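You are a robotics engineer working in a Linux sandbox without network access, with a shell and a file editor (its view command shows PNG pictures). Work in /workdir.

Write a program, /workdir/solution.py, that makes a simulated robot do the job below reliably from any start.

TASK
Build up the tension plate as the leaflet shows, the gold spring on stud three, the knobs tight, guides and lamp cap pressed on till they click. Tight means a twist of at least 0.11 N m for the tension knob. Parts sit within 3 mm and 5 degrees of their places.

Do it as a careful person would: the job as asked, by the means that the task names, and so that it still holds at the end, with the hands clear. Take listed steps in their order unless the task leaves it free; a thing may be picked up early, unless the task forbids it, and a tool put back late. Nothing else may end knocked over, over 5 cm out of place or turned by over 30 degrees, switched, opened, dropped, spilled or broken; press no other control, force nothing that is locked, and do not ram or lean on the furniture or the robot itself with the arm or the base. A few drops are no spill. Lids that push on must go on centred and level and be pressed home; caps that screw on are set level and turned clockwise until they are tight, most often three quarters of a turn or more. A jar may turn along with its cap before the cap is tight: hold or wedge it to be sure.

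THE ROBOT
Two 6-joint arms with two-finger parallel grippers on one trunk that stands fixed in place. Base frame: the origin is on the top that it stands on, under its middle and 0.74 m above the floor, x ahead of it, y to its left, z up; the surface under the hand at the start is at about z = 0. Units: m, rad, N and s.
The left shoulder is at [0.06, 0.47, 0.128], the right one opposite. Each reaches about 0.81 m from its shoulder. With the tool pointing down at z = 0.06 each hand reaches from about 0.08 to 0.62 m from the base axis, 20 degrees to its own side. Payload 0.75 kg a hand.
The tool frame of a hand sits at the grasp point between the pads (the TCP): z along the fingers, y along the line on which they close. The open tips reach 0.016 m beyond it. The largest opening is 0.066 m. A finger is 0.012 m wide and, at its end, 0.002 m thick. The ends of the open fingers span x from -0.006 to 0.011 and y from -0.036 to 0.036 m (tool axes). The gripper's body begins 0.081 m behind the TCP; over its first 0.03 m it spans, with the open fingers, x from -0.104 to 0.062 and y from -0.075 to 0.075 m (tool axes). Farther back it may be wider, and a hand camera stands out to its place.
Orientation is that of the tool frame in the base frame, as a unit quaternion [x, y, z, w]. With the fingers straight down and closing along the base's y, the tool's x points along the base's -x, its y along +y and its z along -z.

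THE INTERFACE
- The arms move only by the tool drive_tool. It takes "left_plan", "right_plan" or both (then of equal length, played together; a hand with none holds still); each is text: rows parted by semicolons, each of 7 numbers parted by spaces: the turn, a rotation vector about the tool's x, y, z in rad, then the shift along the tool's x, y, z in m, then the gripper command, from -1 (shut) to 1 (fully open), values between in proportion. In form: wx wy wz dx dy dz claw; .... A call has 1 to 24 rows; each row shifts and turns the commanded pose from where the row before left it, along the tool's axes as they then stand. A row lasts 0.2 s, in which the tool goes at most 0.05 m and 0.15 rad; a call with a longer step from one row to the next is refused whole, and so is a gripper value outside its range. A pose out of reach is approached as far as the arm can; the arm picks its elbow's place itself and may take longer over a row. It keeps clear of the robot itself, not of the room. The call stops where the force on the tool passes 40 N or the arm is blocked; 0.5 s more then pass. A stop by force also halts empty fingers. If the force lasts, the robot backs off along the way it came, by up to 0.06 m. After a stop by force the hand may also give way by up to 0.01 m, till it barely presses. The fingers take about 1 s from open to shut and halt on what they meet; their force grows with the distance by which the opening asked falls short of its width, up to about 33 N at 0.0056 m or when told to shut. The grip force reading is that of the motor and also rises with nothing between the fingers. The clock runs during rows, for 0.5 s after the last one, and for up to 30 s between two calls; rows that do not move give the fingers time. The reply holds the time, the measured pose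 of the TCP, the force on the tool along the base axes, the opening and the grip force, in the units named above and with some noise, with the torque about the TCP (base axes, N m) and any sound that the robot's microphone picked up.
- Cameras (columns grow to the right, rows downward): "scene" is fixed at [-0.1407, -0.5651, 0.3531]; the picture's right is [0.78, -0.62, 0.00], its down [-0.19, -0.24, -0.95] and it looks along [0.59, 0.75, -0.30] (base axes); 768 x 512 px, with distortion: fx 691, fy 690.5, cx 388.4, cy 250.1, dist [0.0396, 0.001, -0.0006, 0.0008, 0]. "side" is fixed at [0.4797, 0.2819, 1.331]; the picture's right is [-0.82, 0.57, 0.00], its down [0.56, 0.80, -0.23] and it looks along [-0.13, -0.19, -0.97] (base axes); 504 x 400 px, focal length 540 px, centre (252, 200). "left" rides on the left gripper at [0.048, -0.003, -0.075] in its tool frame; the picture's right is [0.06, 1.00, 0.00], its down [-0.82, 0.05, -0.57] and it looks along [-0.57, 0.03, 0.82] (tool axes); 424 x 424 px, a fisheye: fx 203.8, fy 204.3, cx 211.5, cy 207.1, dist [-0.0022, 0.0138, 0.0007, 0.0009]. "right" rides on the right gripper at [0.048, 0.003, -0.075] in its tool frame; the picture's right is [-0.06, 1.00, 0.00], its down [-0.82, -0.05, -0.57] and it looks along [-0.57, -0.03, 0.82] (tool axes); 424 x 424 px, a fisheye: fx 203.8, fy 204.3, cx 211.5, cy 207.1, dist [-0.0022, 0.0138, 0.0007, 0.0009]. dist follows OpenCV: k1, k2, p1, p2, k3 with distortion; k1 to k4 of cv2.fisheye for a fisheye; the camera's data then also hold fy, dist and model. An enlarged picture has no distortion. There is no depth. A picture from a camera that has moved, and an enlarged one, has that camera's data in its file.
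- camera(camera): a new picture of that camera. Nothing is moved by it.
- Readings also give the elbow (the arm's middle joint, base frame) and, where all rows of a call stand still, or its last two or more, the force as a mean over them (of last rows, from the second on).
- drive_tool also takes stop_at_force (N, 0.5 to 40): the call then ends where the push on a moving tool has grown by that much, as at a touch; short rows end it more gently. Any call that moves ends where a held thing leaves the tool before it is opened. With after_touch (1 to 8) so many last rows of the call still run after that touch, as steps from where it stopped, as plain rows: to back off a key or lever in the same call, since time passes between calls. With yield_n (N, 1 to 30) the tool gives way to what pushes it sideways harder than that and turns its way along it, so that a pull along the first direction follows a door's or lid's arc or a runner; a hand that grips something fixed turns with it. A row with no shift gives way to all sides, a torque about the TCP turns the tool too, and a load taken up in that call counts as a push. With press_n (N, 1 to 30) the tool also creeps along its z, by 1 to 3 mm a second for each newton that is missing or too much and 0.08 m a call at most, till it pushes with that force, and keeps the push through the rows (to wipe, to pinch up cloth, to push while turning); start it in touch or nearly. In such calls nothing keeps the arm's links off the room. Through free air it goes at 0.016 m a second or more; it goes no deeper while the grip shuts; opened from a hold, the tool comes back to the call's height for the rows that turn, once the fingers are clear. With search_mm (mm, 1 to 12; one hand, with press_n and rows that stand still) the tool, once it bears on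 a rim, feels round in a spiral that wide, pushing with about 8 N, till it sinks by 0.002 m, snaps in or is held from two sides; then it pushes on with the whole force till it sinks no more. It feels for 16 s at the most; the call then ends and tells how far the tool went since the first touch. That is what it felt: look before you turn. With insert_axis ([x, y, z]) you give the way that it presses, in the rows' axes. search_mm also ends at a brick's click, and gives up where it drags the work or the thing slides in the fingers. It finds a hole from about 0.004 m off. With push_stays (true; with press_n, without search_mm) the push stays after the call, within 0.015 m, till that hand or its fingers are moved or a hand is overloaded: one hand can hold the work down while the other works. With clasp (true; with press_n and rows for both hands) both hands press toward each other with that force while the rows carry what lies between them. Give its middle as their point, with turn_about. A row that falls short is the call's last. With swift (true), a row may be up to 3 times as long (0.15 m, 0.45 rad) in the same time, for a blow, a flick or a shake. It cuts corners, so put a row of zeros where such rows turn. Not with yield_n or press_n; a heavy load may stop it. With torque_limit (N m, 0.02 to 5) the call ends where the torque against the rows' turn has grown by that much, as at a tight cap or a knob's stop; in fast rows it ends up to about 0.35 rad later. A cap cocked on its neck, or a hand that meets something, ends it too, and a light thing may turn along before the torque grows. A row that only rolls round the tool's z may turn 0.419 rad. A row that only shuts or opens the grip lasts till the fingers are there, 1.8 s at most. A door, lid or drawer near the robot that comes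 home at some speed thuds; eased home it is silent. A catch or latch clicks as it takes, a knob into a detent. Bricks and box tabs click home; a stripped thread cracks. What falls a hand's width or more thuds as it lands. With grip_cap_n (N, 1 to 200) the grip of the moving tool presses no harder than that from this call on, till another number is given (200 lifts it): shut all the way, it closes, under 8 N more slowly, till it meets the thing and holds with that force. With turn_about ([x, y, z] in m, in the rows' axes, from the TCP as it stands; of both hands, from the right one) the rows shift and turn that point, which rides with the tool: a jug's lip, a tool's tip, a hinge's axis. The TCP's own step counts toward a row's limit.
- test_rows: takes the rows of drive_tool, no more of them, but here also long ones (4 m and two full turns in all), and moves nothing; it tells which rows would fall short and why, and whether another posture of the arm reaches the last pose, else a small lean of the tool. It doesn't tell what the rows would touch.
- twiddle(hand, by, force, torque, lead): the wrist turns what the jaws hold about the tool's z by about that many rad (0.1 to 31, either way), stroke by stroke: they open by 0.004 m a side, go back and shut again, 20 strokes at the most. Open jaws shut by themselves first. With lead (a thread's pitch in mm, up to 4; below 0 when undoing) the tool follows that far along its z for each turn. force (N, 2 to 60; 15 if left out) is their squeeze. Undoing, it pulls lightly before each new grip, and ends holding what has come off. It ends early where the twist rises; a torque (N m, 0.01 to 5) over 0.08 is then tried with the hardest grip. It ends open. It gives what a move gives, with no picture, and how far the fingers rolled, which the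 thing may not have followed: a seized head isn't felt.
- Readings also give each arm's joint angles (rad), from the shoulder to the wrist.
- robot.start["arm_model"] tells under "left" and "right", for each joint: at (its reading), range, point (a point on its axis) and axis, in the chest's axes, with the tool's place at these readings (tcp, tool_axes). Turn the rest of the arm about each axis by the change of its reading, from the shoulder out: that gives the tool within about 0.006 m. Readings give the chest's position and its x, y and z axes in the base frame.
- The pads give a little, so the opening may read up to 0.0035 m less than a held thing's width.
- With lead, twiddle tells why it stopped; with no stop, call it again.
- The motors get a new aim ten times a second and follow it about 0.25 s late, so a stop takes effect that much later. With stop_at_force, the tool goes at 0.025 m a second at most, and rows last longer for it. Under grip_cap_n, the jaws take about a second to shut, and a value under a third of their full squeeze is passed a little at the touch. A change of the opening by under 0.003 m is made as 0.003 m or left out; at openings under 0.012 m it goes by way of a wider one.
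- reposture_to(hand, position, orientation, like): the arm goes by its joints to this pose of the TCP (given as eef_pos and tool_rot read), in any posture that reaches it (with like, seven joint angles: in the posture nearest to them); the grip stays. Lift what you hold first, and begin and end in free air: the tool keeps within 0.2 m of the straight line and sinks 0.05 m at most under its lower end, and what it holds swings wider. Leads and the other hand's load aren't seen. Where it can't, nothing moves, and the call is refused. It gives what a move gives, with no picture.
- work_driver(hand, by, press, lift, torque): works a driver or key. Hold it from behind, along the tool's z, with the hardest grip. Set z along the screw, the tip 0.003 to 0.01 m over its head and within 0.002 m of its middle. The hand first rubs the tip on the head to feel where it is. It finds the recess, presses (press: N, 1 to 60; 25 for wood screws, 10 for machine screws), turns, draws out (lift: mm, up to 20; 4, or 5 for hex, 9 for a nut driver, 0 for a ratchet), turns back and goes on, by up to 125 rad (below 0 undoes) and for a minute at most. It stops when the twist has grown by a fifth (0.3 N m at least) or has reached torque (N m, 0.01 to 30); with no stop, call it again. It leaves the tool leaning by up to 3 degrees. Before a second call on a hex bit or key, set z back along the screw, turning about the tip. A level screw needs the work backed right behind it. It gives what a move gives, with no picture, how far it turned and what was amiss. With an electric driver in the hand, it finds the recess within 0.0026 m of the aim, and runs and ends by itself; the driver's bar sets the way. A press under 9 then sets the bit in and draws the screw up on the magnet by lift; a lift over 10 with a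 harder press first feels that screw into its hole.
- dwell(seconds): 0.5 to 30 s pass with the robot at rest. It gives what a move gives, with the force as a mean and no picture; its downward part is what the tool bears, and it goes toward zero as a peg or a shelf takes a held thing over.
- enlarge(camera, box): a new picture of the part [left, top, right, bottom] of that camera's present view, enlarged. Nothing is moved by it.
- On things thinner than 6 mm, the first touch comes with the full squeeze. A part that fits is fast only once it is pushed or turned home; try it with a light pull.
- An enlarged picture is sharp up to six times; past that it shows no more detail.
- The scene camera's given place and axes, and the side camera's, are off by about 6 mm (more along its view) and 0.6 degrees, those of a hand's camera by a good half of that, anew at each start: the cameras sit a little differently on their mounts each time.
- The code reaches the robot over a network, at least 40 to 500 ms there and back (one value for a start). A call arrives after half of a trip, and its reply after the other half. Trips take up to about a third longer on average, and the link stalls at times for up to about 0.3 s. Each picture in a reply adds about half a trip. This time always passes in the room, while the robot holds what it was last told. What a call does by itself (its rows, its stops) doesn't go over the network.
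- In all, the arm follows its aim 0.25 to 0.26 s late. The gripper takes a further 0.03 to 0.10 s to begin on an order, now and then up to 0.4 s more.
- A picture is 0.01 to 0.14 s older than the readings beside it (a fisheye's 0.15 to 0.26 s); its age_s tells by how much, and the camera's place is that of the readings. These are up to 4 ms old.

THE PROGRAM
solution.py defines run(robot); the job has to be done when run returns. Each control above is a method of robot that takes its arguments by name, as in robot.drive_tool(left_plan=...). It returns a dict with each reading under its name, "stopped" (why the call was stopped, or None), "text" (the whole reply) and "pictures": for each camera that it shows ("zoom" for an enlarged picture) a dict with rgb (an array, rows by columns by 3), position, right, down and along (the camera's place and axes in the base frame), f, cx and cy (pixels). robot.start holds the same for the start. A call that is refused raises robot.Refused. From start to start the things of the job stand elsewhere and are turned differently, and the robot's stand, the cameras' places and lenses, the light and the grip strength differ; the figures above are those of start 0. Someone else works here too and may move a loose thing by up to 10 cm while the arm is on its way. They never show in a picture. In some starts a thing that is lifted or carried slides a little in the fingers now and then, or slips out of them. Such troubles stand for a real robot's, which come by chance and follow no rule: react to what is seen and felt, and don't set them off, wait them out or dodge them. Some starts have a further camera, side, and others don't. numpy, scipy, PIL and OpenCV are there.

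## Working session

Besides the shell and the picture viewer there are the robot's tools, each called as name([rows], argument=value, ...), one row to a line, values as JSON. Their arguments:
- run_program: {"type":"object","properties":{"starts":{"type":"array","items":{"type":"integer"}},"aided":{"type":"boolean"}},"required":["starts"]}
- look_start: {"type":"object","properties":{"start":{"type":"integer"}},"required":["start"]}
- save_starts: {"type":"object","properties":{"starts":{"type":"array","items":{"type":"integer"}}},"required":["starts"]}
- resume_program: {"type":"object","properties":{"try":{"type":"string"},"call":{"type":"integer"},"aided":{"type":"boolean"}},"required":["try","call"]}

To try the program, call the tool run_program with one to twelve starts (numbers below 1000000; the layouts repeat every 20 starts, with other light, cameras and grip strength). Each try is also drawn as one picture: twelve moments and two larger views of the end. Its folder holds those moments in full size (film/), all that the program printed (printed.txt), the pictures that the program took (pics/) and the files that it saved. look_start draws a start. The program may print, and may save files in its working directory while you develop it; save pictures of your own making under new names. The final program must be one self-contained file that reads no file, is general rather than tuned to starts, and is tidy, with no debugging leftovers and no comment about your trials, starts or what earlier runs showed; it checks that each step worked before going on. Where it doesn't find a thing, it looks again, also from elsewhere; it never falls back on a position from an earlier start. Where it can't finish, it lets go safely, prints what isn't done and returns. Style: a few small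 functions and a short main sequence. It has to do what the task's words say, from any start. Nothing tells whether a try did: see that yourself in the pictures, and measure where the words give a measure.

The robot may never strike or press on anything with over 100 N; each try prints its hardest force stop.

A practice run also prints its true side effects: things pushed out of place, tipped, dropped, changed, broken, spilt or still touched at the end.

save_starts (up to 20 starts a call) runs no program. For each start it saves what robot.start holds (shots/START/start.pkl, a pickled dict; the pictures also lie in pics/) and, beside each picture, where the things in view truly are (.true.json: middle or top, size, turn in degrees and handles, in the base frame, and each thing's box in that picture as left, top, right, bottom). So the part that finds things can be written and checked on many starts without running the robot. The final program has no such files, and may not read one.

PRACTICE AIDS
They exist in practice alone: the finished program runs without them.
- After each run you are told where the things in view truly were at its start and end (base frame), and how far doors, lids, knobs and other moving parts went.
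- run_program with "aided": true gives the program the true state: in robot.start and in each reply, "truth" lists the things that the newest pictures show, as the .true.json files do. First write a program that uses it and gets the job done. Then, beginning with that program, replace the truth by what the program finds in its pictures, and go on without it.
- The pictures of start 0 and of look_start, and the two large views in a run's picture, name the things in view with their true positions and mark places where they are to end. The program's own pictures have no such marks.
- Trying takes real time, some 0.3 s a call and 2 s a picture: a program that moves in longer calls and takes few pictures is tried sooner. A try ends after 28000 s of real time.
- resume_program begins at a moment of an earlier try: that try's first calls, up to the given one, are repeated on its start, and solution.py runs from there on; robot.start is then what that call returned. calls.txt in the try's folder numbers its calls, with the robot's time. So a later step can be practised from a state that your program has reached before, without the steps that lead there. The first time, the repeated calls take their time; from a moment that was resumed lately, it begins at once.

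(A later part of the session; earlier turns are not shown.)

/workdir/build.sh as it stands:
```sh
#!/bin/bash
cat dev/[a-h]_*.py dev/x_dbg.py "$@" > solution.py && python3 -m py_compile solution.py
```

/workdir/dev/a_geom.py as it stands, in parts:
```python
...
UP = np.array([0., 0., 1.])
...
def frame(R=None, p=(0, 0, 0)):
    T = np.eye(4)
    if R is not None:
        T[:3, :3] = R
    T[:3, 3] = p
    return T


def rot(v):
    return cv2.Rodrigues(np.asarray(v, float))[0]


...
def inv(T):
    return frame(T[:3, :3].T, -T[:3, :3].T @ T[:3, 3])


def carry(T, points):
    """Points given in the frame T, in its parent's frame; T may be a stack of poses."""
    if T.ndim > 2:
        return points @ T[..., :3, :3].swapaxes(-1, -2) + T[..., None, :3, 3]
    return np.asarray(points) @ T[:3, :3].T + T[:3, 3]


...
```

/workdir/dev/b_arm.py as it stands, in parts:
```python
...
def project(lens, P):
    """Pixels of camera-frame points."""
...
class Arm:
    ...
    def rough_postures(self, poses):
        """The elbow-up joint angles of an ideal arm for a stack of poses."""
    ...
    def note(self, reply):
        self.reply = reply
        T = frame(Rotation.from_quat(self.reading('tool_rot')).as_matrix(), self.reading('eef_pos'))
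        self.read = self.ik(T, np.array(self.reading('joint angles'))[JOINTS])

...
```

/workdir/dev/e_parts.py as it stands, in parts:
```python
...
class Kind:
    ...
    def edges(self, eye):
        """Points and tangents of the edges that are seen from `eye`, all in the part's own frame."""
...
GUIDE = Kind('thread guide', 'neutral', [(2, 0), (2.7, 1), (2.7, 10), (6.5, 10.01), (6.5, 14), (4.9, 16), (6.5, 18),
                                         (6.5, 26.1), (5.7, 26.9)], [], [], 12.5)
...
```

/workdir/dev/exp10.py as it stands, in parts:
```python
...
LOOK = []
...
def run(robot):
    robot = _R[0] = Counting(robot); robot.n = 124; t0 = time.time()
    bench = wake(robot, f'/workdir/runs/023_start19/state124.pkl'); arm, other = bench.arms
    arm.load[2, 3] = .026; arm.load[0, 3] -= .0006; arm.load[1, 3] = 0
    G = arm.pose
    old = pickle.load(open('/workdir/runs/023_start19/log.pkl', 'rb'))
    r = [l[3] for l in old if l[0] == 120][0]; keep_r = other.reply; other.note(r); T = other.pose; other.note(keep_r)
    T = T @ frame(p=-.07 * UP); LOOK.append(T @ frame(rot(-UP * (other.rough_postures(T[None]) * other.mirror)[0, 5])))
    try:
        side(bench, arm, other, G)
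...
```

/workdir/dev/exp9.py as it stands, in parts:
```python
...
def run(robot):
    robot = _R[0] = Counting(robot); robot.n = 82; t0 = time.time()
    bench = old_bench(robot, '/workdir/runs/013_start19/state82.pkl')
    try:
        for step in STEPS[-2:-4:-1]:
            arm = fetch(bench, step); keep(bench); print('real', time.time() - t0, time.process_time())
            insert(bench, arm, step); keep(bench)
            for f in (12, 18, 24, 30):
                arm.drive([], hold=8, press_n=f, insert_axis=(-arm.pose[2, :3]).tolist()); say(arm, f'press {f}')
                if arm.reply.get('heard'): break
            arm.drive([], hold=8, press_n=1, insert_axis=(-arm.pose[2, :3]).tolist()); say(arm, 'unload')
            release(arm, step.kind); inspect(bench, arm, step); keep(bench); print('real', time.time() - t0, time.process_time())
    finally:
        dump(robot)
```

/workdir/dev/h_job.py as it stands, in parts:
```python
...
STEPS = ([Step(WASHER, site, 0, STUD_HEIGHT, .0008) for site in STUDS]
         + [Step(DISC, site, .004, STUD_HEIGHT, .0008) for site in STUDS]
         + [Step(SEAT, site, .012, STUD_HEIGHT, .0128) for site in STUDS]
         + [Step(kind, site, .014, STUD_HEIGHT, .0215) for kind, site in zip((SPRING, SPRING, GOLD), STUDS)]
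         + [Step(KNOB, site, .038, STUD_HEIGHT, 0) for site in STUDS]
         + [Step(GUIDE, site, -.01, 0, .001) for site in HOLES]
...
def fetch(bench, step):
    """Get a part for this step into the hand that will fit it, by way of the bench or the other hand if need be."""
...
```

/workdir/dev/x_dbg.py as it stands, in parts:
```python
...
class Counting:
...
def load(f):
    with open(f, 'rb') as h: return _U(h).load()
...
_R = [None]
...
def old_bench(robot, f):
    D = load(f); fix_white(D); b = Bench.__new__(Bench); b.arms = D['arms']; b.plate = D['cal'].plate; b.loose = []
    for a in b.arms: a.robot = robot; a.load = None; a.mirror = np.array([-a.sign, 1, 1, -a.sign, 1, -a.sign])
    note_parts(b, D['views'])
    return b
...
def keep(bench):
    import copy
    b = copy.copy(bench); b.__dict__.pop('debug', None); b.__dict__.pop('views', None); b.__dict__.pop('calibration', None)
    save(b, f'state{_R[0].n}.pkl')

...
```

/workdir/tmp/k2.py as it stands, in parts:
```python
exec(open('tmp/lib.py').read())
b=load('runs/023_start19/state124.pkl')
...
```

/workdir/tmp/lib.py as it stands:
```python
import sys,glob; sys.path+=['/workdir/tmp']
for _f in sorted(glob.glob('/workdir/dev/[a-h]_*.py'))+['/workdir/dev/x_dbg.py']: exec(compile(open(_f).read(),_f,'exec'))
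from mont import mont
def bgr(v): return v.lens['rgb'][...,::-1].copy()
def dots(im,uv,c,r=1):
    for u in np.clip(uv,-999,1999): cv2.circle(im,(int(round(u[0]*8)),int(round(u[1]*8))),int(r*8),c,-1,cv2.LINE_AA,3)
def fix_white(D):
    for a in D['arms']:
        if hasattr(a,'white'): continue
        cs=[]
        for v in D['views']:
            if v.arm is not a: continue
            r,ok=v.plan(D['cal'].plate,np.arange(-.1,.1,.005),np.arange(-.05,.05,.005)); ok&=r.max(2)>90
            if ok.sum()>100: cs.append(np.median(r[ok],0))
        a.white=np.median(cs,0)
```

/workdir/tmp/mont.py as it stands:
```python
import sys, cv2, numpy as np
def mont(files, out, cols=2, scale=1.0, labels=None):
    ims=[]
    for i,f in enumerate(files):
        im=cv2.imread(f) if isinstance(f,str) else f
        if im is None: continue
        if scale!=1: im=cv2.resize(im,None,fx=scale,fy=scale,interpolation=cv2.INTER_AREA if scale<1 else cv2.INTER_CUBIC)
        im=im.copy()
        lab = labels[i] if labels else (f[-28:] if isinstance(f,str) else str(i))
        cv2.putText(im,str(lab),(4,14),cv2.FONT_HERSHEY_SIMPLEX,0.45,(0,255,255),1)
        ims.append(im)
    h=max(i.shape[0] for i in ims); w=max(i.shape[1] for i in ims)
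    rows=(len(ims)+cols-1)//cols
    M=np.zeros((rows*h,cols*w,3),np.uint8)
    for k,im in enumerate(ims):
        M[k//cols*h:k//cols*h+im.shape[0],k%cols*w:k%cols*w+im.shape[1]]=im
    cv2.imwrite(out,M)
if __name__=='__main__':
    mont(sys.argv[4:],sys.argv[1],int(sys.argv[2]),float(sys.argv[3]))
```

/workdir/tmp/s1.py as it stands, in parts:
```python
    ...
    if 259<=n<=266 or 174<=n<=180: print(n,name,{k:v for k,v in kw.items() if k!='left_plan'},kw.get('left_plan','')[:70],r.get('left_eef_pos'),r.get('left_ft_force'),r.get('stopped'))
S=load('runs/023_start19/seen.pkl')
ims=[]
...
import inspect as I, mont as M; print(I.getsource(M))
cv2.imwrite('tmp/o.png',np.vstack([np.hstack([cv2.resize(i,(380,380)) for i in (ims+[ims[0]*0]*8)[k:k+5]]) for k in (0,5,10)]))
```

View /workdir/runs/026_start19/film.png

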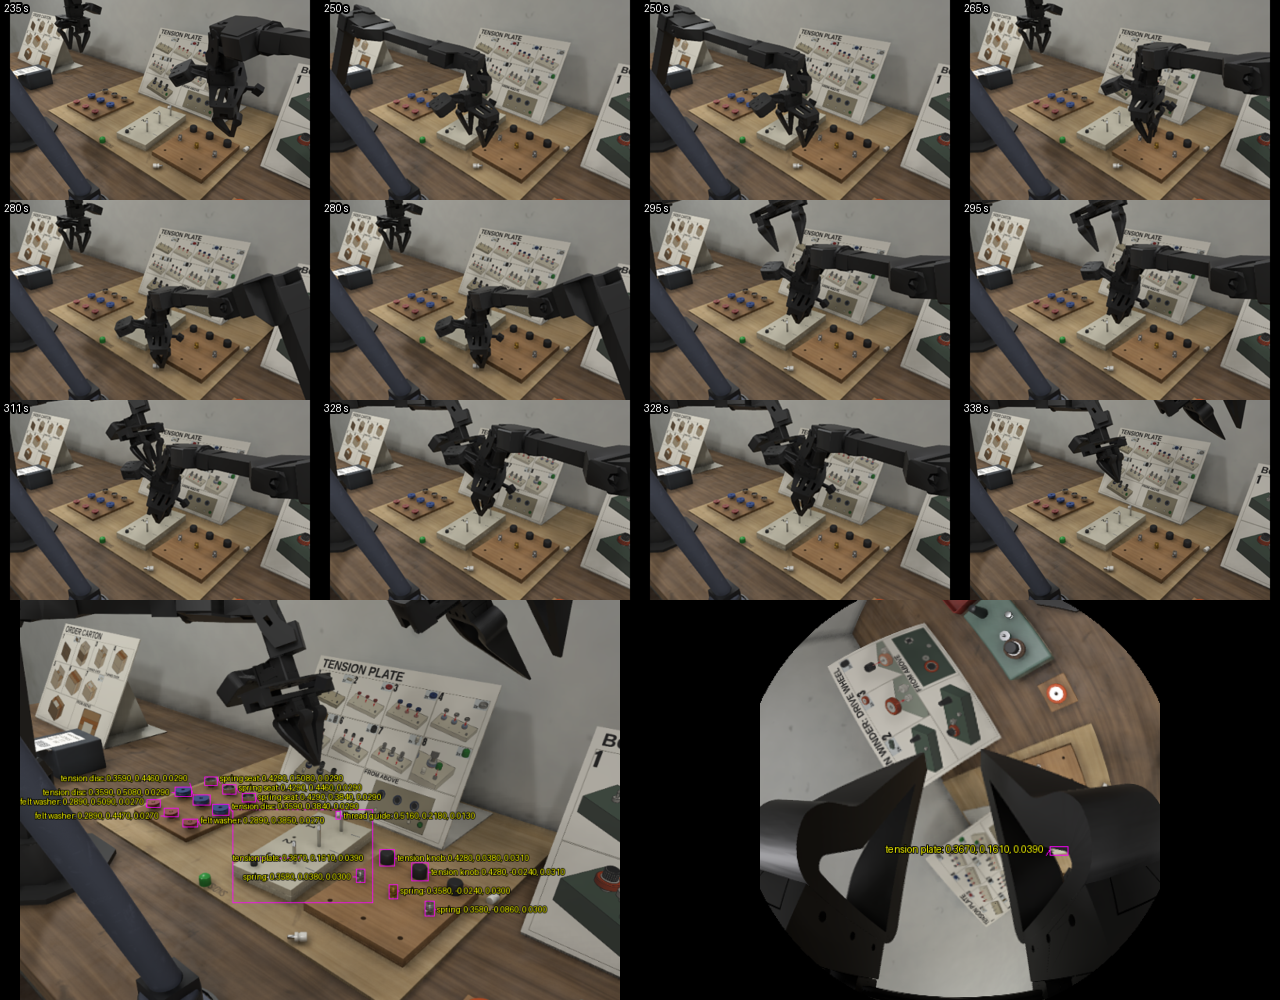

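```bash
cd /workdir; python3 - <<'E'
p='dev/exp10.py'; s=open(p).read()
a=s.index("    robot = _R[0]"); b=s.index("    try:\n        side")
s=s[:a]+'''    robot = _R[0] = Counting(robot); robot.n = 82; t0 = time.time()
    bench = old_bench(robot, '/workdir/runs/013_start19/state82.pkl')
    GUIDE.hold = .0135
    arm = fetch(bench, STEPS[-2]); other = bench.arms[bench.arms[0] is arm]; keep(bench)
    G = arm.pose
    r = [l[3] for l in robot.log if 'grip_cap_n' in l[2]][-1]; keep_r = other.reply; other.note(r); T = other.pose; other.note(keep_r)
    T = T @ frame(p=-.07 * UP); LOOK.append(T @ frame(rot(-UP * (other.rough_postures(T[None]) * other.mirror)[0, 5])))
'''+s[b:]
open(p,'w').write(s)
E
./build.sh dev/exp10.py
```

```text
(no output)
```

resume_program(try="013_start19", call=82)

```text
start 19: the program crashed; ended at 396 s after 71 calls; force stops 0; side effects: none; picture: runs/027_start19/film.png
truly, at the start (base frame, m): tension plate middle [0.367, 0.161, 0.039], turned -174.0 degrees; felt washer middle [0.289, 0.509, 0.027], turned 0.0 degrees; tension disc middle [0.359, 0.508, 0.029], turned 0.0 degrees; spring seat middle [0.429, 0.508, 0.029], turned 0.0 degrees; spring middle [0.358, -0.086, 0.03], turned 0.0 degrees; felt washer middle [0.289, 0.447, 0.027], turned 0.0 degrees; tension disc middle [0.359, 0.446, 0.029], turned 0.0 degrees; spring seat middle [0.429, 0.446, 0.029], turned 0.0 degrees; spring middle [0.358, 0.038, 0.03], turned 0.0 degrees; felt washer middle [0.289, 0.385, 0.027], turned 0.0 degrees; tension disc middle [0.359, 0.384, 0.029], turned 0.0 degrees; spring seat middle [0.429, 0.384, 0.029], turned 0.0 degrees; spring middle [0.358, -0.024, 0.03], turned 0.0 degrees; tension knob middle [0.428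, 0.038, 0.031], turned 0.0 degrees; thread guide middle [0.515, 0.219, 0.013], turned 44.0 degrees; tension knob middle [0.428, -0.024, 0.031], turned 0.0 degrees
truly, at the end (base frame, m): tension plate middle [0.367, 0.161, 0.039], turned -174.0 degrees; felt washer middle [0.289, 0.508, 0.027], turned 0.0 degrees; tension disc middle [0.359, 0.508, 0.029], turned 0.0 degrees; spring seat middle [0.429, 0.508, 0.029], turned 0.0 degrees; spring middle [0.358, -0.086, 0.03], turned 0.0 degrees; felt washer middle [0.289, 0.446, 0.027], turned 0.0 degrees; tension disc middle [0.359, 0.446, 0.029], turned 0.0 degrees; spring seat middle [0.429, 0.446, 0.029], turned 0.0 degrees; spring middle [0.358, 0.038, 0.03], turned 0.0 degrees; felt washer middle [0.289, 0.384, 0.027], turned 0.0 degrees; tension disc middle [0.359, 0.384, 0.029], turned 0.0 degrees; spring seat middle [0.429, 0.384, 0.029], turned 0.0 degrees; spring middle [0.358, -0.024, 0.03], turned 0.0 degrees; tension knob middle [0.428, 0.038, 0.031], turned 0.0 degrees; thread guide middle [0.516, 0.218, 0.013], turned -47.0 degrees; tension knob middle [0.428, -0.024, 0.031], turned 0.0 degrees
 [-0.97 -0.77  1.58  0.44 -0.05  0.  ] 0.34 0.0046
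[103 291]   meet right [0.3  0.05 0.23] [ 50.97  17.42  88.66  72.27  46.4  -84.75] [ 48.41   7.8   62.24  16.83  93.57 150.45]
[108 302]    offered [-1.45  3.36 -2.39 -0.95  0.97 -0.  ] 0.8
[112 315]   grasp left lean 24 stretch 0.505 moved [-1.8   0.09  0.05] 0.8
[118 324]    at [-0.57 -0.   -1.36] False
[124 340]    load thread guide [ 4.81  0.42 27.67] change [-0.38  0.42 -0.33  0.34  0.19 -0.  ] 0.68 0.0116
[126 343]    load thread guide [ 4.74  0.53 27.84] change [ 0.07  0.1  -0.17  0.2   0.04 -0.  ] 0.68 0.0116
[131 356] side [ 5.25  0.04 23.04] axis [  0.31  -0.35 -57.  ] was [ 4.74  0.53 27.84] [  0.39  -0.54 -57.  ] 0.35676767676767673
[135 367]    plate [ 0.01 -0.17 -0.17 -0.78  2.25 -0.77] [0.66 0.92 0.36 0.35]
[137 369]    plate [-0.12  0.05 -0.    0.28  0.23  1.71] [0.57 0.81 0.   0.  ]
[138 369]    load thread guide [ 4.65  0.41 27.88] change [ 0.09 -0.11 -0.03 -0.36 -0.07  0.  ] 0.58 0.0116
[144 379]     gate [0.16 0.19 0.9 ] tilt [-0.19 -0.28] [0.3, -0.1, 1.9] []
[147 383]     down [ 0.04  0.09 -4.77] tilt [-0.38 -0.16] [-4.4, 4.2, 13.1] []
[148 385]     bear 6 [ 0.09  0.03 -5.43] tilt [-0.42 -0.01] [-4.1, 4.2, 16.6] []
[149 387]     bear 10 [ 0.14  0.15 -5.73] tilt [-0.58 -0.04] [-1.9, 4.8, 18.8] []
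[150 389]     bear 10 [ 0.14  0.05 -5.83] tilt [-0.58 -0.04] [-2.7, 3.4, 19.9] []
[151 391]     bear 14 [ 0.3  -0.01 -6.29] tilt [-0.61  0.12] [-1.5, 2.3, 21.0] []
[152 393]     unload [ 0.25 -0.18 -6.51] tilt [-0.52  0.05] [-3.0, 4.1, 10.7] []
Traceback (most recent call last):
  File "solution.py", line 1380, in run
    arm.withdraw(UP * .04); print('real', time.time() - t0)
    ~~~~~~~~~~~~^^^^^^^^^^
  File "solution.py", line 379, in withdraw
    self.move(*(frame(p=by * t) @ self.pose for t in (.04, .08, .14, .22, .35, .6, 1)))
    ~~~~~~~~~^^^^^^^^^^^^^^^^^^^^^^^^^^^^^^^^^^^^^^^^^^^^^^^^^^^^^^^^^^^^^^^^^^^^^^^^^^
  File "solution.py", line 319, in move
    self.must(self.follow(self.path(*poses)))
    ~~~~~~~~~^^^^^^^^^^^^^^^^^^^^^^^^^^^^^^^^
  File "solution.py", line 333, in must
    raise Trouble(f'the {self.side} arm was {stopped}')
<run_path>.Trouble: the left arm was stopped in row 9 (left hand): the held thing left the tool; the commanded pose is now the measured one
```

```bash
cd /workdir; cat > tmp/s2.py <<'E'
exec(open('tmp/lib.py').read())
S=load(sys.argv[1]+'/seen.pkl'); lo,hi=int(sys.argv[2]),int(sys.argv[3])
ims=[]
def draw(view,kind,poses,n):
    im=bgr(view)
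    for P,c in zip(poses,((255,0,0),(0,255,0))):
        T=inv(view.eye)@P
        pts,_=kind.edges(inv(T)[:3,3]); dots(im,project(view.lens,carry(T,pts)),c,.8)
    cv2.putText(im,str(n),(5,20),0,.7,(0,0,255),2); ims.append(cv2.resize(im,(424,424)))
for n,tag,d in S:
    if not lo<=n<=hi or (len(sys.argv)>4 and tag not in sys.argv[4]): continue
    if tag=='offer':
        for v in d[0]: draw(v,d[1],d[2:],n)
    if tag in('grasp','load','inspect'): draw(d[0],d[1],d[2:],f'{n} {tag}')
c=4 if len(ims)>3 else len(ims)
M=np.vstack([np.hstack([i for i in (ims+[ims[0]*0]*8)[k:k+c]]) for k in range(0,len(ims),c)])
cv2.imwrite('tmp/o.png',M if len(ims)<13 else cv2.resize(M,None,fx=.75,fy=.75,interpolation=cv2.INTER_AREA))
E
python3 tmp/s2.py runs/027_start19 110 160; python3 - <<'E'
import pickle
for n,name,kw,r in pickle.load(open('/workdir/runs/027_start19/log.pkl','rb')):
    if n>=143: print(n,r.get('left_eef_pos'),r.get('left_ft_force'),r.get('left_moment'),r.get('left_opening'),r.get('left_grasp_force'),r.get('left_joint angles'),r.get('heard'))
E
```

```text
143 [0.3125, 0.2036, 0.0593] [1.0, 0.0, 0.8] [0.0, 0.05, -0.01] 0.0116 32.9 [0.838, 0.19, 0.0, 1.915, -0.054, 1.07, 2.731] None
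144 [0.3125, 0.2032, 0.0583] [0.3, -0.1, 1.9] [0.04, 0.04, 0.0] 0.0116 32.5 [0.838, 0.192, 0.0, 1.915, -0.054, 1.068, 2.733] None
145 [0.3124, 0.2032, 0.0562] [-2.1, 0.4, 1.4] [-0.01, 0.05, -0.02] 0.0116 32.4 [0.84, 0.197, 0.0, 1.916, -0.052, 1.061, 2.733] None
146 [0.3122, 0.2031, 0.0548] [-1.9, 2.7, 6.9] [0.02, 0.09, -0.02] 0.0116 32.8 [0.84, 0.199, 0.0, 1.92, -0.052, 1.054, 2.735] None
147 [0.3122, 0.2031, 0.0526] [-4.4, 4.2, 13.1] [0.1, 0.15, -0.03] 0.0116 32.9 [0.84, 0.201, 0.0, 1.925, -0.054, 1.045, 2.735] None
148 [0.3122, 0.2031, 0.0519] [-4.1, 4.2, 16.6] [0.06, 0.16, -0.01] 0.0116 32.9 [0.84, 0.201, 0.0, 1.929, -0.054, 1.042, 2.735] None
149 [0.3122, 0.2032, 0.0516] [-1.9, 4.8, 18.8] [0.06, 0.05, -0.03] 0.0116 33.5 [0.84, 0.201, 0.0, 1.93, -0.054, 1.038, 2.735] None
150 [0.3122, 0.2031, 0.0515] [-2.7, 3.4, 19.9] [0.03, 0.07, 0.03] 0.0116 32.9 [0.84, 0.201, 0.0, 1.93, -0.054, 1.037, 2.735] None
151 [0.3123, 0.2031, 0.051] [-1.5, 2.3, 21.0] [-0.06, 0.07, 0.02] 0.0116 33.2 [0.84, 0.201, 0.0, 1.932, -0.054, 1.035, 2.737] None
152 [0.3123, 0.2029, 0.0508] [-3.0, 4.1, 10.7] [0.07, 0.09, 0.01] 0.0116 33.1 [0.84, 0.201, 0.0, 1.932, -0.054, 1.033, 2.735] None
153 [0.3113, 0.2041, 0.0827] [0.8, -0.7, -0.5] [-0.03, -0.01, 0.03] 0.0 25.7 [0.84, 0.154, 0.0, 1.878, -0.052, 1.148, 2.735] None
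```

View /workdir/tmp/o.png

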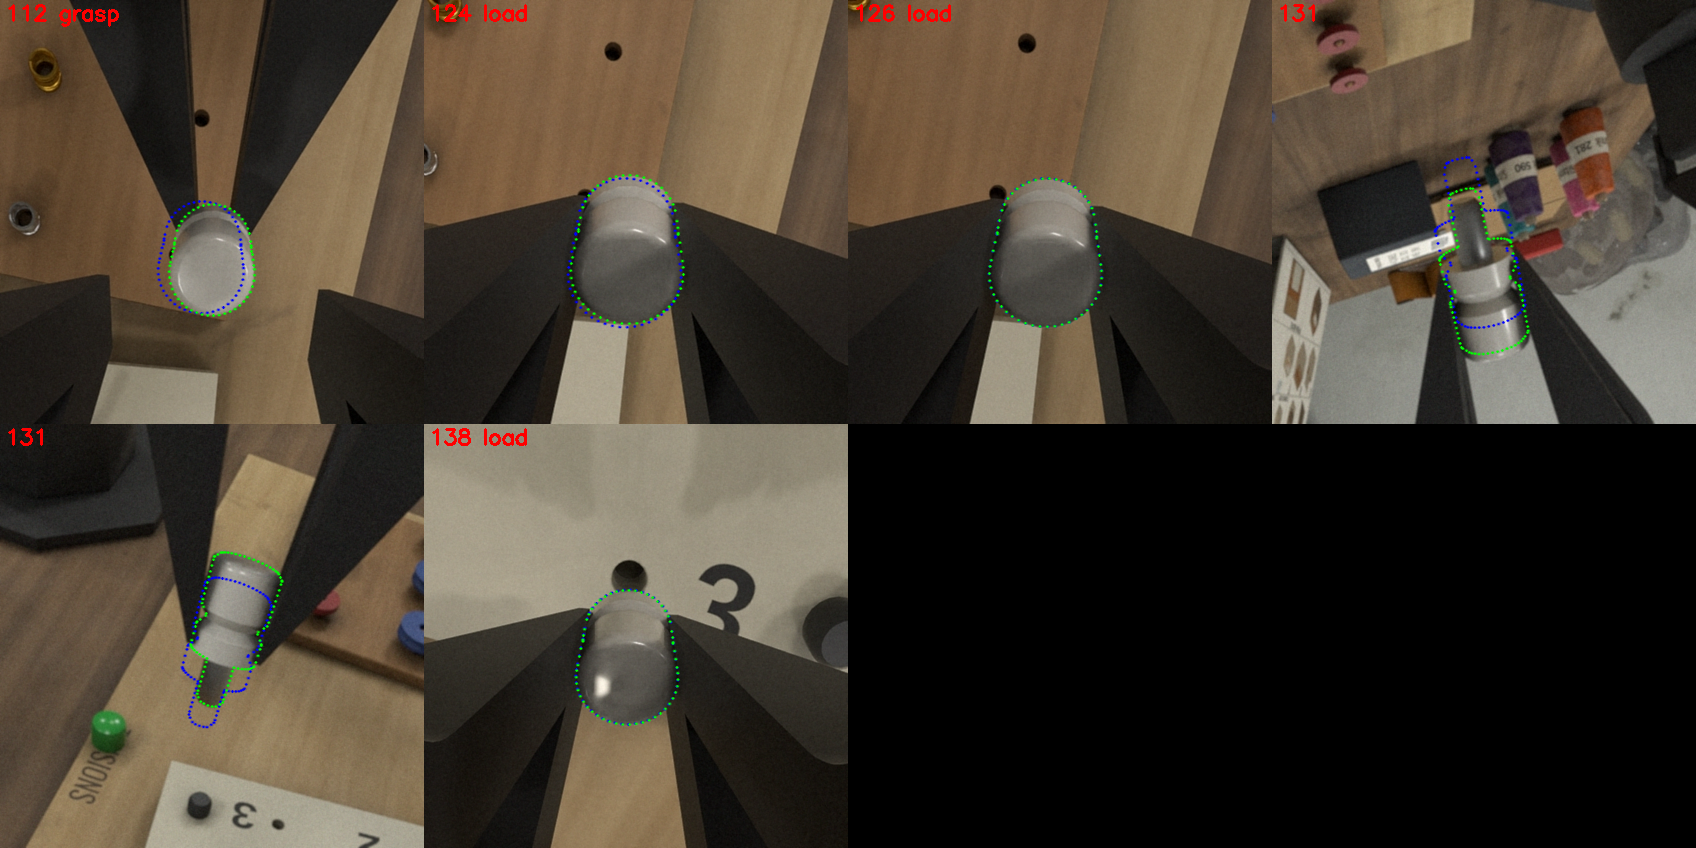

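```bash
cd /workdir; ls runs/027_start19/film runs/027_start19; python3 - <<'E'
import cv2
im=cv2.imread('/workdir/runs/027_start19/film.png'); cv2.imwrite('/workdir/tmp/o2.png',cv2.resize(im[720:960,150:450],None,fx=3,fy=3,interpolation=cv2.INTER_CUBIC))
E
```

```text
runs/027_start19:
calls.txt
film
film.png
log.pkl
pics
printed.txt
seen.pkl
solution.py
state124.pkl

runs/027_start19/film:
00_235s.png
01_250s.png
02_265s.png
03_279s.png
04_297s.png
05_313s.png
06_313s.png
07_332s.png
08_350s.png
09_369s.png
10_389s.png
11_396s.png
```

View /workdir/tmp/o2.png

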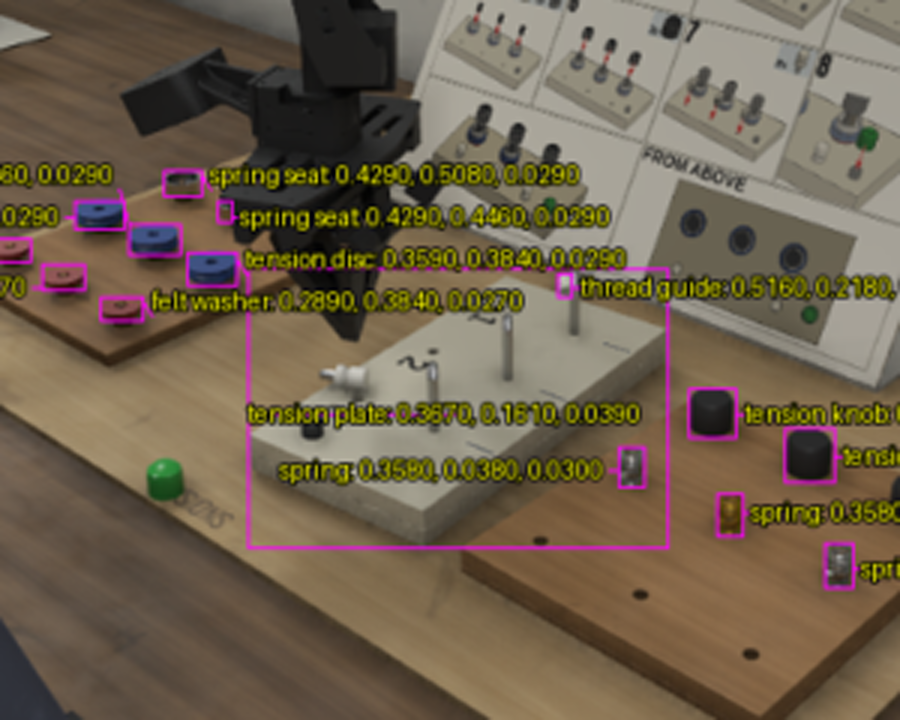

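```bash
cd /workdir; cat dev/exp6.py dev/exp7.py; for r in 015 016 017 018 019; do echo == $r; cat runs/${r}_*/printed.txt | cut -c1-260 | tail -22; done
```

```text
def lower(arm,point,goal,heights,gain=.7,**kw):
    out=[]
    for h in heights:
        miss=goal+UP*h/1000-carry(arm.pose,point); miss[2]=min(miss[2],0)
        if h==0 and miss[2]>-.0004: break
        st=arm.shift(miss*[gain,gain,1],rows=2,**kw); out.append((carry(arm.pose,point)-goal)*1e3)
        if st: print('stopped',st); break
    print('   lower',' '.join(f'({x:.1f} {y:.1f} {z:.1f})' for x,y,z in out))
def roll(a,by,step=.4,sink=0,hold=2,**kw):
    n=int(abs(by)/step)+1
    return a.drive([np.r_[0,0,by/n,0,0,sink/n]]*n,hold,**kw)
def knob(a,p,tag):
    v=a.look(box(p,.022)); T,C,sh=place_part(v,KNOB,p,[UP],.005); T,C,sh=fit_part(v,KNOB,T,spread(.003,(.03,.03,1e-4)),(.6,.4,.3,.3))
    print(tag,'knob foot',T[:3,3]*1e3,'tilt',np.degrees(T[:2,2]),round(sh,2),'in hand',(inv(a.pose)@T)[:3,3]*1e3,[ (t['centre'],t['yaw']) for t in a.robot.log[-1][3].get('truth',[]) if 'knob' in t['name'] or 'plate' in t['name']])
    return T
def mom(a,tag): print('  ',tag,'q6 %.2f'%a.read[5],'tcp',a.pose[:3,3]*1e3,'M',a.reading('moment'),'F',a.reading('ft_force'),a.reading('opening'),(a.reply['stopped'] or '')[:90],[l for l in a.reply['text'].split('\n') if not l.startswith(('left','right','chest','t:','stopped','truth'))])
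def run(robot):
    robot=Counting(robot); D=load('/workdir/runs/014_start19/state267.pkl')
    for a in D['arms']: a.robot=robot
    a=D['arms'][0]; plate=D['cal'].plate
    T=knob(a,carry(a.pose,[.005,0,.008]),'start'); mom(a,'start')
    a.set_jaws(.036); mom(a,'open')
    T=knob(a,carry(T,KNOB.middle),'free'); a.shift(UP*.025,rows=3)
    for k in range(9):
        yaw0=np.arctan2(*a.pose[1::-1,0])
        roll(a,a.read[5]-2.8)
        goal=T[:3,3]+UP*.006
        if k==0 or flat_distance(carry(a.pose,[0,0,.016]),goal)>.0012 or abs(carry(a.pose,GRIP)[2]-goal[2])>.003:
            if k: a.shift(UP*.015,rows=2)
            lower(a,np.array([0,0,.016]),goal,[12,8,5,3,1,0,0])
        a.set_jaws(0,12); mom(a,'shut')
        for j in range(4):
            st=roll(a,1.35,.3,.0002,torque_limit=.12); mom(a,'rolled')
            if st: break
        if st:
            save(D,f'state{robot.n}.pkl')
            for lim in (.12,.12):
                st=roll(a,.6,.05,torque_limit=lim); mom(a,'more')
        a.set_jaws(.036); mom(a,'open')
        T=knob(a,carry(T,KNOB.middle),f'stroke {k}')
        if st: break
    a.shift(UP*.03,rows=3); v=a.look(); T,Cv,sides=fit_plate(v,plate); print('plate moved',gap(plate,v.eye@T)*1e3)
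    pickle.dump(robot.log,open('log.pkl','wb'))

def tr(a,names):
    r=a.robot.camera(camera='scene'); r2=a.robot.camera(camera='left'); return [(t['centre'],t['yaw']) for t in r2['truth'] if any(n in t['name'] for n in names) and abs(t['centre'][1]-.15)<.06]
def run(robot):
    robot=Counting(robot); D=load('/workdir/runs/015_start19/state117.pkl')
    for a in D['arms']: a.robot=robot
    a=D['arms'][0]; plate=D['cal'].plate
    a.set_jaws(0,200); mom(a,'shut'); print(tr(a,['knob','plate']))
    for k in range(26):
        roll(a,.02,hold=3,); mom(a,'step'); print('      ',tr(a,['knob','plate']),a.reading('grasp_force'))
    a.set_jaws(.036); mom(a,'open');print('      ',tr(a,['knob','plate']))
== 015
   rolled q6 1.46 tcp [322.17 137.14  83.87] M [-0.04, 0.03, 0.03] F [0.9, -0.8, 0.9] 0.0234  []
   rolled q6 0.12 tcp [321.96 137.43  83.34] M [-0.04, 0.05, 0.04] F [1.1, 0.5, 2.8] 0.0234  []
   rolled q6 -1.24 tcp [322.27 137.42  83.14] M [0.01, 0.02, 0.04] F [0.7, 0.3, 0.0] 0.0234  []
   rolled q6 -2.59 tcp [322.37 137.23  82.95] M [-0.15, -0.01, 0.05] F [1.8, -1.4, 0.2] 0.0234  []
   open q6 -2.58 tcp [320.92 137.5   82.9 ] M [-0.02, 0.0, 0.0] F [-0.7, 0.6, 1.1] 0.0363  []
stroke 5 knob foot [321.91 136.54  63.18] tilt [-0.13  0.13] 0.51 in hand [ 0.56  0.55 19.76] [([0.366, 0.162, 0.039], -174.0), ([0.314, 0.138, 0.072], -140.0), ([0.427, -0.02, 0.031], 0.0)]
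   lower (-1.1 0.2 7.3) (-1.0 0.0 7.6) (-0.2 -1.0 7.8) (1.6 -3.6 8.2) (0.3 -1.9 1.6) (0.3 -1.3 0.2)
   shut q6 2.79 tcp [322.48 136.93  82.96] M [-0.01, -0.07, 0.04] F [1.1, -0.8, 1.0] 0.0224  []
   rolled q6 1.44 tcp [322.21 136.93  82.79] M [-0.03, 0.02, 0.02] F [0.8, -1.1, 0.3] 0.0224  []
   rolled q6 0.09 tcp [322.22 137.22  82.67] M [-0.01, -0.11, 0.05] F [-0.1, 0.5, 0.3] 0.0224  []
   rolled q6 -1.26 tcp [322.53 137.31  82.47] M [0.04, 0.09, 0.04] F [0.8, -0.6, 3.1] 0.0224  []
   rolled q6 -2.61 tcp [322.52 136.92  82.28] M [-0.09, 0.01, 0.17] F [-0.1, -1.0, 1.5] 0.0224  []
   open q6 -2.61 tcp [322.52 137.02  81.98] M [0.0, 0.04, 0.02] F [1.2, 0.3, 0.5] 0.0356  []
stroke 6 knob foot [321.59 136.4   62.02] tilt [-0.27  0.13] 0.56 in hand [-1.4   0.75 19.93] [([0.366, 0.162, 0.039], -174.0), ([0.314, 0.138, 0.071], -91.0), ([0.427, -0.02, 0.031], 0.0)]
   lower (0.8 1.8 6.3) (0.4 1.4 6.8) (0.3 0.3 7.4) (1.5 -2.2 7.6) (2.3 -3.6 4.4) (0.2 -1.0 -1.9)
   shut q6 2.81 tcp [322.57 136.73  81.83] M [0.02, -0.05, -0.04] F [1.5, 0.7, 3.2] 0.0234  []
   rolled q6 2.30 tcp [322.2  136.44  81.38] M [-0.01, 0.09, -0.06] F [0.6, -1.7, 1.0] 0.0228 stopped in row 3 (left hand): the torque grew by the amount asked; the commanded pose is n []
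   more q6 2.28 tcp [322.1  136.34  81.38] M [0.02, 0.11, -0.04] F [-0.4, 1.0, 2.7] 0.0228 stopped in row 3 (left hand): the torque grew by the amount asked; the commanded pose is n []
   more q6 2.27 tcp [322.1  136.14  81.39] M [0.07, 0.18, -0.07] F [1.0, -1.2, 2.2] 0.0228 stopped in row 3 (left hand): the torque grew by the amount asked; the commanded pose is n []
   open q6 2.27 tcp [321.87 136.83  81.34] M [-0.04, -0.01, 0.02] F [0.3, 0.4, 0.6] 0.0356  []
stroke 7 knob foot [322.06 137.36  61.94] tilt [-0.07 -0.05] 0.62 in hand [-0.74  0.63 19.38] [([0.366, 0.162, 0.039], -174.0), ([0.314, 0.138, 0.071], -96.0), ([0.427, -0.02, 0.031], 0.0)]
plate moved [ 0.5  -0.51 -0.59  1.95  4.18 -2.24]
== 016
   step q6 1.99 tcp [322.04 136.72  81.29] M [-0.11, 0.18, 0.33] F [-1.6, -0.6, 2.8] 0.0221  []
       [([0.366, 0.162, 0.039], -174.0), ([0.314, 0.139, 0.071], -113.0)] 32.4
   step q6 1.96 tcp [322.04 136.73  81.3 ] M [0.18, 0.33, 0.31] F [0.0, -1.4, -2.3] 0.0221  []
       [([0.366, 0.162, 0.039], -174.0), ([0.314, 0.139, 0.071], -115.0)] 32.6
   step q6 1.95 tcp [322.04 136.73  81.2 ] M [0.07, 0.19, 0.41] F [-1.0, 0.9, 2.3] 0.0221  []
       [([0.366, 0.162, 0.039], -174.0), ([0.314, 0.139, 0.071], -115.0)] 32.9
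   step q6 1.92 tcp [322.06 136.72  81.32] M [-0.09, 0.08, 0.32] F [0.0, -0.3, -2.5] 0.0221  []
       [([0.366, 0.162, 0.039], -174.0), ([0.314, 0.139, 0.071], -116.0)] 32.9
   step q6 1.91 tcp [322.03 136.73  81.19] M [0.02, 0.27, 0.38] F [-1.1, -0.6, 2.0] 0.0221  []
       [([0.366, 0.162, 0.039], -174.0), ([0.314, 0.139, 0.071], -117.0)] 33.2
   step q6 1.88 tcp [321.95 136.72  81.21] M [-0.07, 0.12, 0.31] F [1.8, -2.4, -2.5] 0.0221  []
       [([0.366, 0.162, 0.039], -174.0), ([0.314, 0.139, 0.071], -118.0)] 32.4
   step q6 1.87 tcp [321.93 136.73  81.19] M [-0.07, 0.21, 0.39] F [0.9, -2.1, 1.7] 0.0221  []
       [([0.366, 0.162, 0.039], -174.0), ([0.314, 0.139, 0.071], -119.0)] 32.5
   step q6 1.85 tcp [321.92 136.73  81.18] M [-0.14, 0.16, 0.34] F [-0.1, -1.2, -2.5] 0.0221  []
       [([0.366, 0.162, 0.039], -174.0), ([0.314, 0.139, 0.071], -120.0)] 32.5
   step q6 1.82 tcp [321.94 136.72  81.2 ] M [0.21, 0.4, 0.35] F [0.2, -1.5, -2.1] 0.0221  []
       [([0.366, 0.162, 0.039], -174.0), ([0.314, 0.139, 0.071], -121.0)] 32.4
   step q6 1.80 tcp [321.86 136.72  81.21] M [0.16, 0.25, 0.34] F [0.2, -2.1, 0.8] 0.0221  []
       [([0.366, 0.162, 0.039], -174.0), ([0.314, 0.139, 0.071], -122.0)] 32.4
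   open q6 1.79 tcp [322.88 137.35  81.43] M [0.01, 0.02, 0.03] F [-0.3, -0.2, 0.0] 0.0363  []
       [([0.366, 0.162, 0.039], -174.0), ([0.314, 0.139, 0.071], -122.0)]
== 017
left 0.36 ru [ 12.  40.  35. -12. -55.  15.] (-2.1 0.4 23.0) (-1.3 0.0 8.8) (0.2 0.3 3.0) (-0.6 0.3 0.8) (-1.0 0.3 0.2) (-1.1 0.3 0.0) (-0.0 -0.3 -1.3) dq [ 4.  1.  3. -5. -6.  5.]
   wait (-0.1 -0.4 -1.4) shut (-0.1 -1.2 -1.2) lift (-1.5 -0.3 0.6) (-2.4 -0.0 1.9) (-0.2 -1.0 9.5) (0.5 -1.1 20.0)
left 0.46 ru [ 12.  33.  28. -12. -41.  15.] (2.8 0.4 24.5) (1.7 2.4 9.8) (0.9 0.7 3.1) (-1.7 0.9 -1.6) (-0.2 0.5 -1.9) (-0.5 -0.0 -1.9) (0.0 -0.3 -2.0) dq [ 0.  3.  2.  1. -4.  2.]
   wait (0.0 -0.4 -2.2) shut (0.1 -0.8 -2.5) lift (-1.7 0.4 -2.4) (-2.3 -1.4 -1.0) (-0.6 -0.3 5.6) (-1.8 -1.6 16.2)
left 0.53 ru [ 12.  30.  27. -12. -33.  15.] (4.6 0.9 26.9) (3.2 1.4 10.5) (1.2 0.7 4.3) (1.1 0.5 1.6) (-0.6 -0.7 -0.9) (-2.2 -0.1 -1.9) (-0.3 -0.8 -3.3) (-0.1 -0.1 -3.4) dq [  5.   6.   2. -11.  -3.   5.]
   wait (-0.3 -0.1 -3.6) shut (-0.9 0.9 -3.5) lift (-0.6 0.6 -3.2) (-1.5 -0.1 0.9) (-1.0 1.7 4.8) (-2.2 0.1 13.3)
left 0.56 ru [ 12.  30.  26. -12. -28.  15.] (1.9 -0.3 27.9) (1.5 0.1 19.9) (0.7 0.3 8.8) (0.8 0.3 4.4) (-0.5 1.7 -2.5) (0.1 0.8 -2.6) (-0.1 0.7 -3.0) (-0.1 -1.6 -3.2) (-0.2 -1.6 -3.3) dq [ 4.  4.  4. -4. -9.  5.]
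   wait (-0.3 -1.7 -3.5) shut (0.0 -2.0 -4.9) lift (-1.1 -1.0 -4.9) (-0.5 -1.6 -2.0) (-0.6 -1.8 2.7) (-0.8 -1.6 12.9)
left 0.575 ru [ 12.  30.  26. -12. -26.  15.] (1.8 -0.1 23.2) (2.5 2.1 18.4) (2.4 1.9 12.6) (0.6 1.2 0.8) (-1.1 -0.4 -1.3) (-0.9 -0.7 -1.4) (-0.9 -0.8 -1.5) (1.0 0.4 -1.7) (0.8 0.4 -1.9) dq [  5.   0.   6. -16.  -8.   9.]
   wait (0.7 0.5 -2.2) shut (1.1 -0.2 -2.9) lift (0.5 0.2 -2.8) (0.3 1.7 -0.4) (0.9 0.4 5.6) (0.9 -0.5 18.1)
left 0.59 ru [-12.  30.  24.  12. -21. -15.] (-3.0 -4.5 19.1) (-4.4 -5.0 6.9) (-2.4 -2.0 3.3) (-0.3 -0.3 2.3) (-0.0 0.3 -1.9) dq [-2. -1.  8.  4. -5.  1.]
   wait (0.1 0.5 -2.2) shut (0.1 0.8 -2.4) lift (-1.1 2.5 -5.7) (0.6 2.0 0.3) (-0.5 0.3 2.7) (0.3 2.1 16.3)
right 0.36 ru [-12.  39.  35.  12. -54. -15.] (4.1 -2.7 24.6) (1.2 -0.5 9.7) (0.3 -0.2 3.1) (-1.2 0.3 0.4) (0.0 0.9 -0.2) (0.1 0.4 -0.4) dq [ 2.  2. -0. -1. -1. -3.]
   wait (0.1 -0.2 -0.6) shut (-0.1 0.2 -1.3) lift (-2.0 -0.6 -0.7) (-0.5 -1.4 3.7) (-0.6 0.9 8.5) (-1.3 0.6 18.1)
right 0.53 ru [ 12.  30.  27. -12. -33.  15.] (3.4 -0.6 23.1) (2.4 -0.4 9.7) (0.8 -0.0 4.7) (-0.0 -1.0 0.0) (-0.5 -0.2 -1.5) (-0.7 -0.1 -1.6) (-0.3 0.7 -3.7) (-0.3 -0.7 -3.8) (0.0 -0.4 -3.8) dq [ 3.  5.  4. -8. -4.  7.]
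   wait (0.0 -0.2 -3.9) shut (0.3 0.5 -4.1) lift (-1.7 -1.2 -3.9) (-0.9 -0.3 0.3) (0.3 -0.6 4.5) (-1.0 0.8 10.8)
right 0.575 ru [-12.  30.  26.  12. -26. -15.] (1.3 6.0 39.6) (2.0 5.2 38.6) (2.4 4.6 37.7) dq [ 15. -66.  -6. -25. -16.  -6.]
   wait (2.5 4.5 37.8) shut (2.9 3.9 37.9) lift (2.1 3.6 39.8) (2.1 3.9 41.9) (3.1 4.4 48.8) (1.8 3.7 58.4)
right 0.59 ru [-12.  30.  25.  12. -22. -15.] (-5.0 6.9 20.8) (-3.9 4.4 5.5) (-1.5 1.5 1.5) (0.1 0.1 -0.7) dq [ 0. -4. 10. -0. -9.  2.]
   wait (0.1 -0.1 -1.1) shut (-1.0 -1.9 -1.9) lift (-0.8 -1.6 -4.2) (-0.7 -1.8 -3.2) (-0.4 -2.9 8.8) (-1.6 -3.3 16.6)
== 018
0.4 fast (-1.1 -0.6 -1.2) (0.8 -0.6 0.3) (0.6 -0.2 0.9) (1.8 -0.3 1.1) (0.3 0.5 1.0) (1.7 0.5 1.4) (1.3 0.4 1.0) sd [0.57 0.4  0.33]
0.4 mid (-0.4 -0.9 -0.3) (-0.3 0.5 0.6) (-0.4 0.7 0.3) (0.5 0.7 0.3) (0.2 0.4 0.2) (1.1 -0.3 -0.6) (-0.0 -0.5 -0.1) sd [0.51 0.48 0.38]
0.4 ease (-0.4 -0.2 1.0) (1.2 0.3 -0.8) (0.8 0.5 -1.5) (1.0 1.1 -0.5) (1.1 1.0 -0.7) (1.1 0.8 -1.2) (1.4 1.2 0.6) sd [0.16 0.3  0.68]
0.4 slow (0.1 -0.4 -0.4) (-0.1 -0.1 0.1) (-0.1 0.1 -0.2) (-0.3 0.4 0.8) (-0.8 1.2 1.0) (-0.8 0.8 0.6) (-0.7 0.6 2.5) sd [0.31 0.41 0.86]
0.52 fast (-0.3 0.8 0.4) (-0.3 -0.6 -1.9) (-0.2 -0.3 -1.8) (0.2 -2.1 -2.0) (-0.7 -0.8 -2.4) (-0.2 -1.7 -0.8) (-0.2 -1.0 -1.9) sd [0.26 0.63 0.48]
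0.52 mid (0.5 0.2 1.1) (-0.4 0.5 -1.7) (-0.5 0.4 -0.8) (0.3 -0.1 -1.2) (0.7 0.2 -1.1) (0.2 -0.5 -0.9) (-0.0 0.0 -0.8) sd [0.43 0.32 0.31]
0.52 ease (0.3 -0.1 -0.6) (-0.1 -0.0 -0.1) (-0.2 0.6 -0.8) (0.3 -0.1 -0.1) (0.5 1.1 -0.9) (-0.3 0.4 -0.5) (-0.1 0.1 -0.8) sd [0.29 0.41 0.34]
0.52 slow (0.2 -0.0 -0.7) (0.0 -0.4 -0.7) (-0.3 -0.8 -0.4) (1.0 -0.7 0.4) (1.3 -1.0 -1.0) (1.1 -1.3 -0.8) (1.0 -0.5 -1.3) sd [0.6  0.32 0.54]
0.575 fast (-0.7 4.1 15.3) (0.5 -0.2 1.6) (-0.2 -1.9 0.2) (0.5 -2.2 1.2) (0.9 -0.9 1.4) (-0.2 -0.1 0.2) (0.3 -1.0 -1.2) sd [0.4  0.76 0.94]
0.575 mid (0.6 0.1 -0.2) (-1.1 -1.4 0.3) (-1.0 -1.5 1.6) (-0.4 -0.8 1.3) (-0.1 -0.1 1.2) (-0.0 -0.2 1.6) (1.2 -0.0 2.1) sd [0.77 0.61 0.56]
0.575 ease (-3.9 0.0 -3.2) (2.1 -0.1 3.0) (1.9 -0.1 2.3) (2.4 -0.5 2.0) (2.5 -1.7 3.9) (2.9 -0.1 2.5) (2.5 -0.8 2.7) sd [0.29 0.56 0.6 ]
0.575 slow (-1.3 0.6 -1.5) (2.2 -0.2 2.6) (1.3 0.9 -0.1) (1.0 0.8 -0.8) (1.5 1.2 0.1) (0.4 0.8 -0.6) (0.3 0.5 -0.7) sd [0.66 0.45 1.16]
== 019
Traceback (most recent call last):
  File "solution.py", line 1239, in run
    arm = fetch(bench, step); keep(bench)
  File "solution.py", line 1114, in fetch
    pose = find(bench, step.kind, near)
  File "solution.py", line 982, in find
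    pose = measure(bench, *part)
  File "solution.py", line 970, in measure
    dbg('measured', kind.name, 'spot', place * 1e3, 'foot', pose[:3, 3] * 1e3, 'axis', pose[:3, 2], np.array([f[1] for f in fits]))
    ~~~^^^^^^^^^^^^^^^^^^^^^^^^^^^^^^^^^^^^^^^^^^^^^^^^^^^^^^^^^^^^^^^^^^^^^^^^^^^^^^^^^^^^^^^^^^^^^^^^^^^^^^^^^^^^^^^^^^^^^^^^^^^^
  File "solution.py", line 1209, in dbg
    print(f'[{r.n} {r.log[-1][3]["t"]:.0f}]' if r is not None and r.log else '', *a, flush=True)
                    ~~~~~~~~~~~~^^^^^
KeyError: 't'
```

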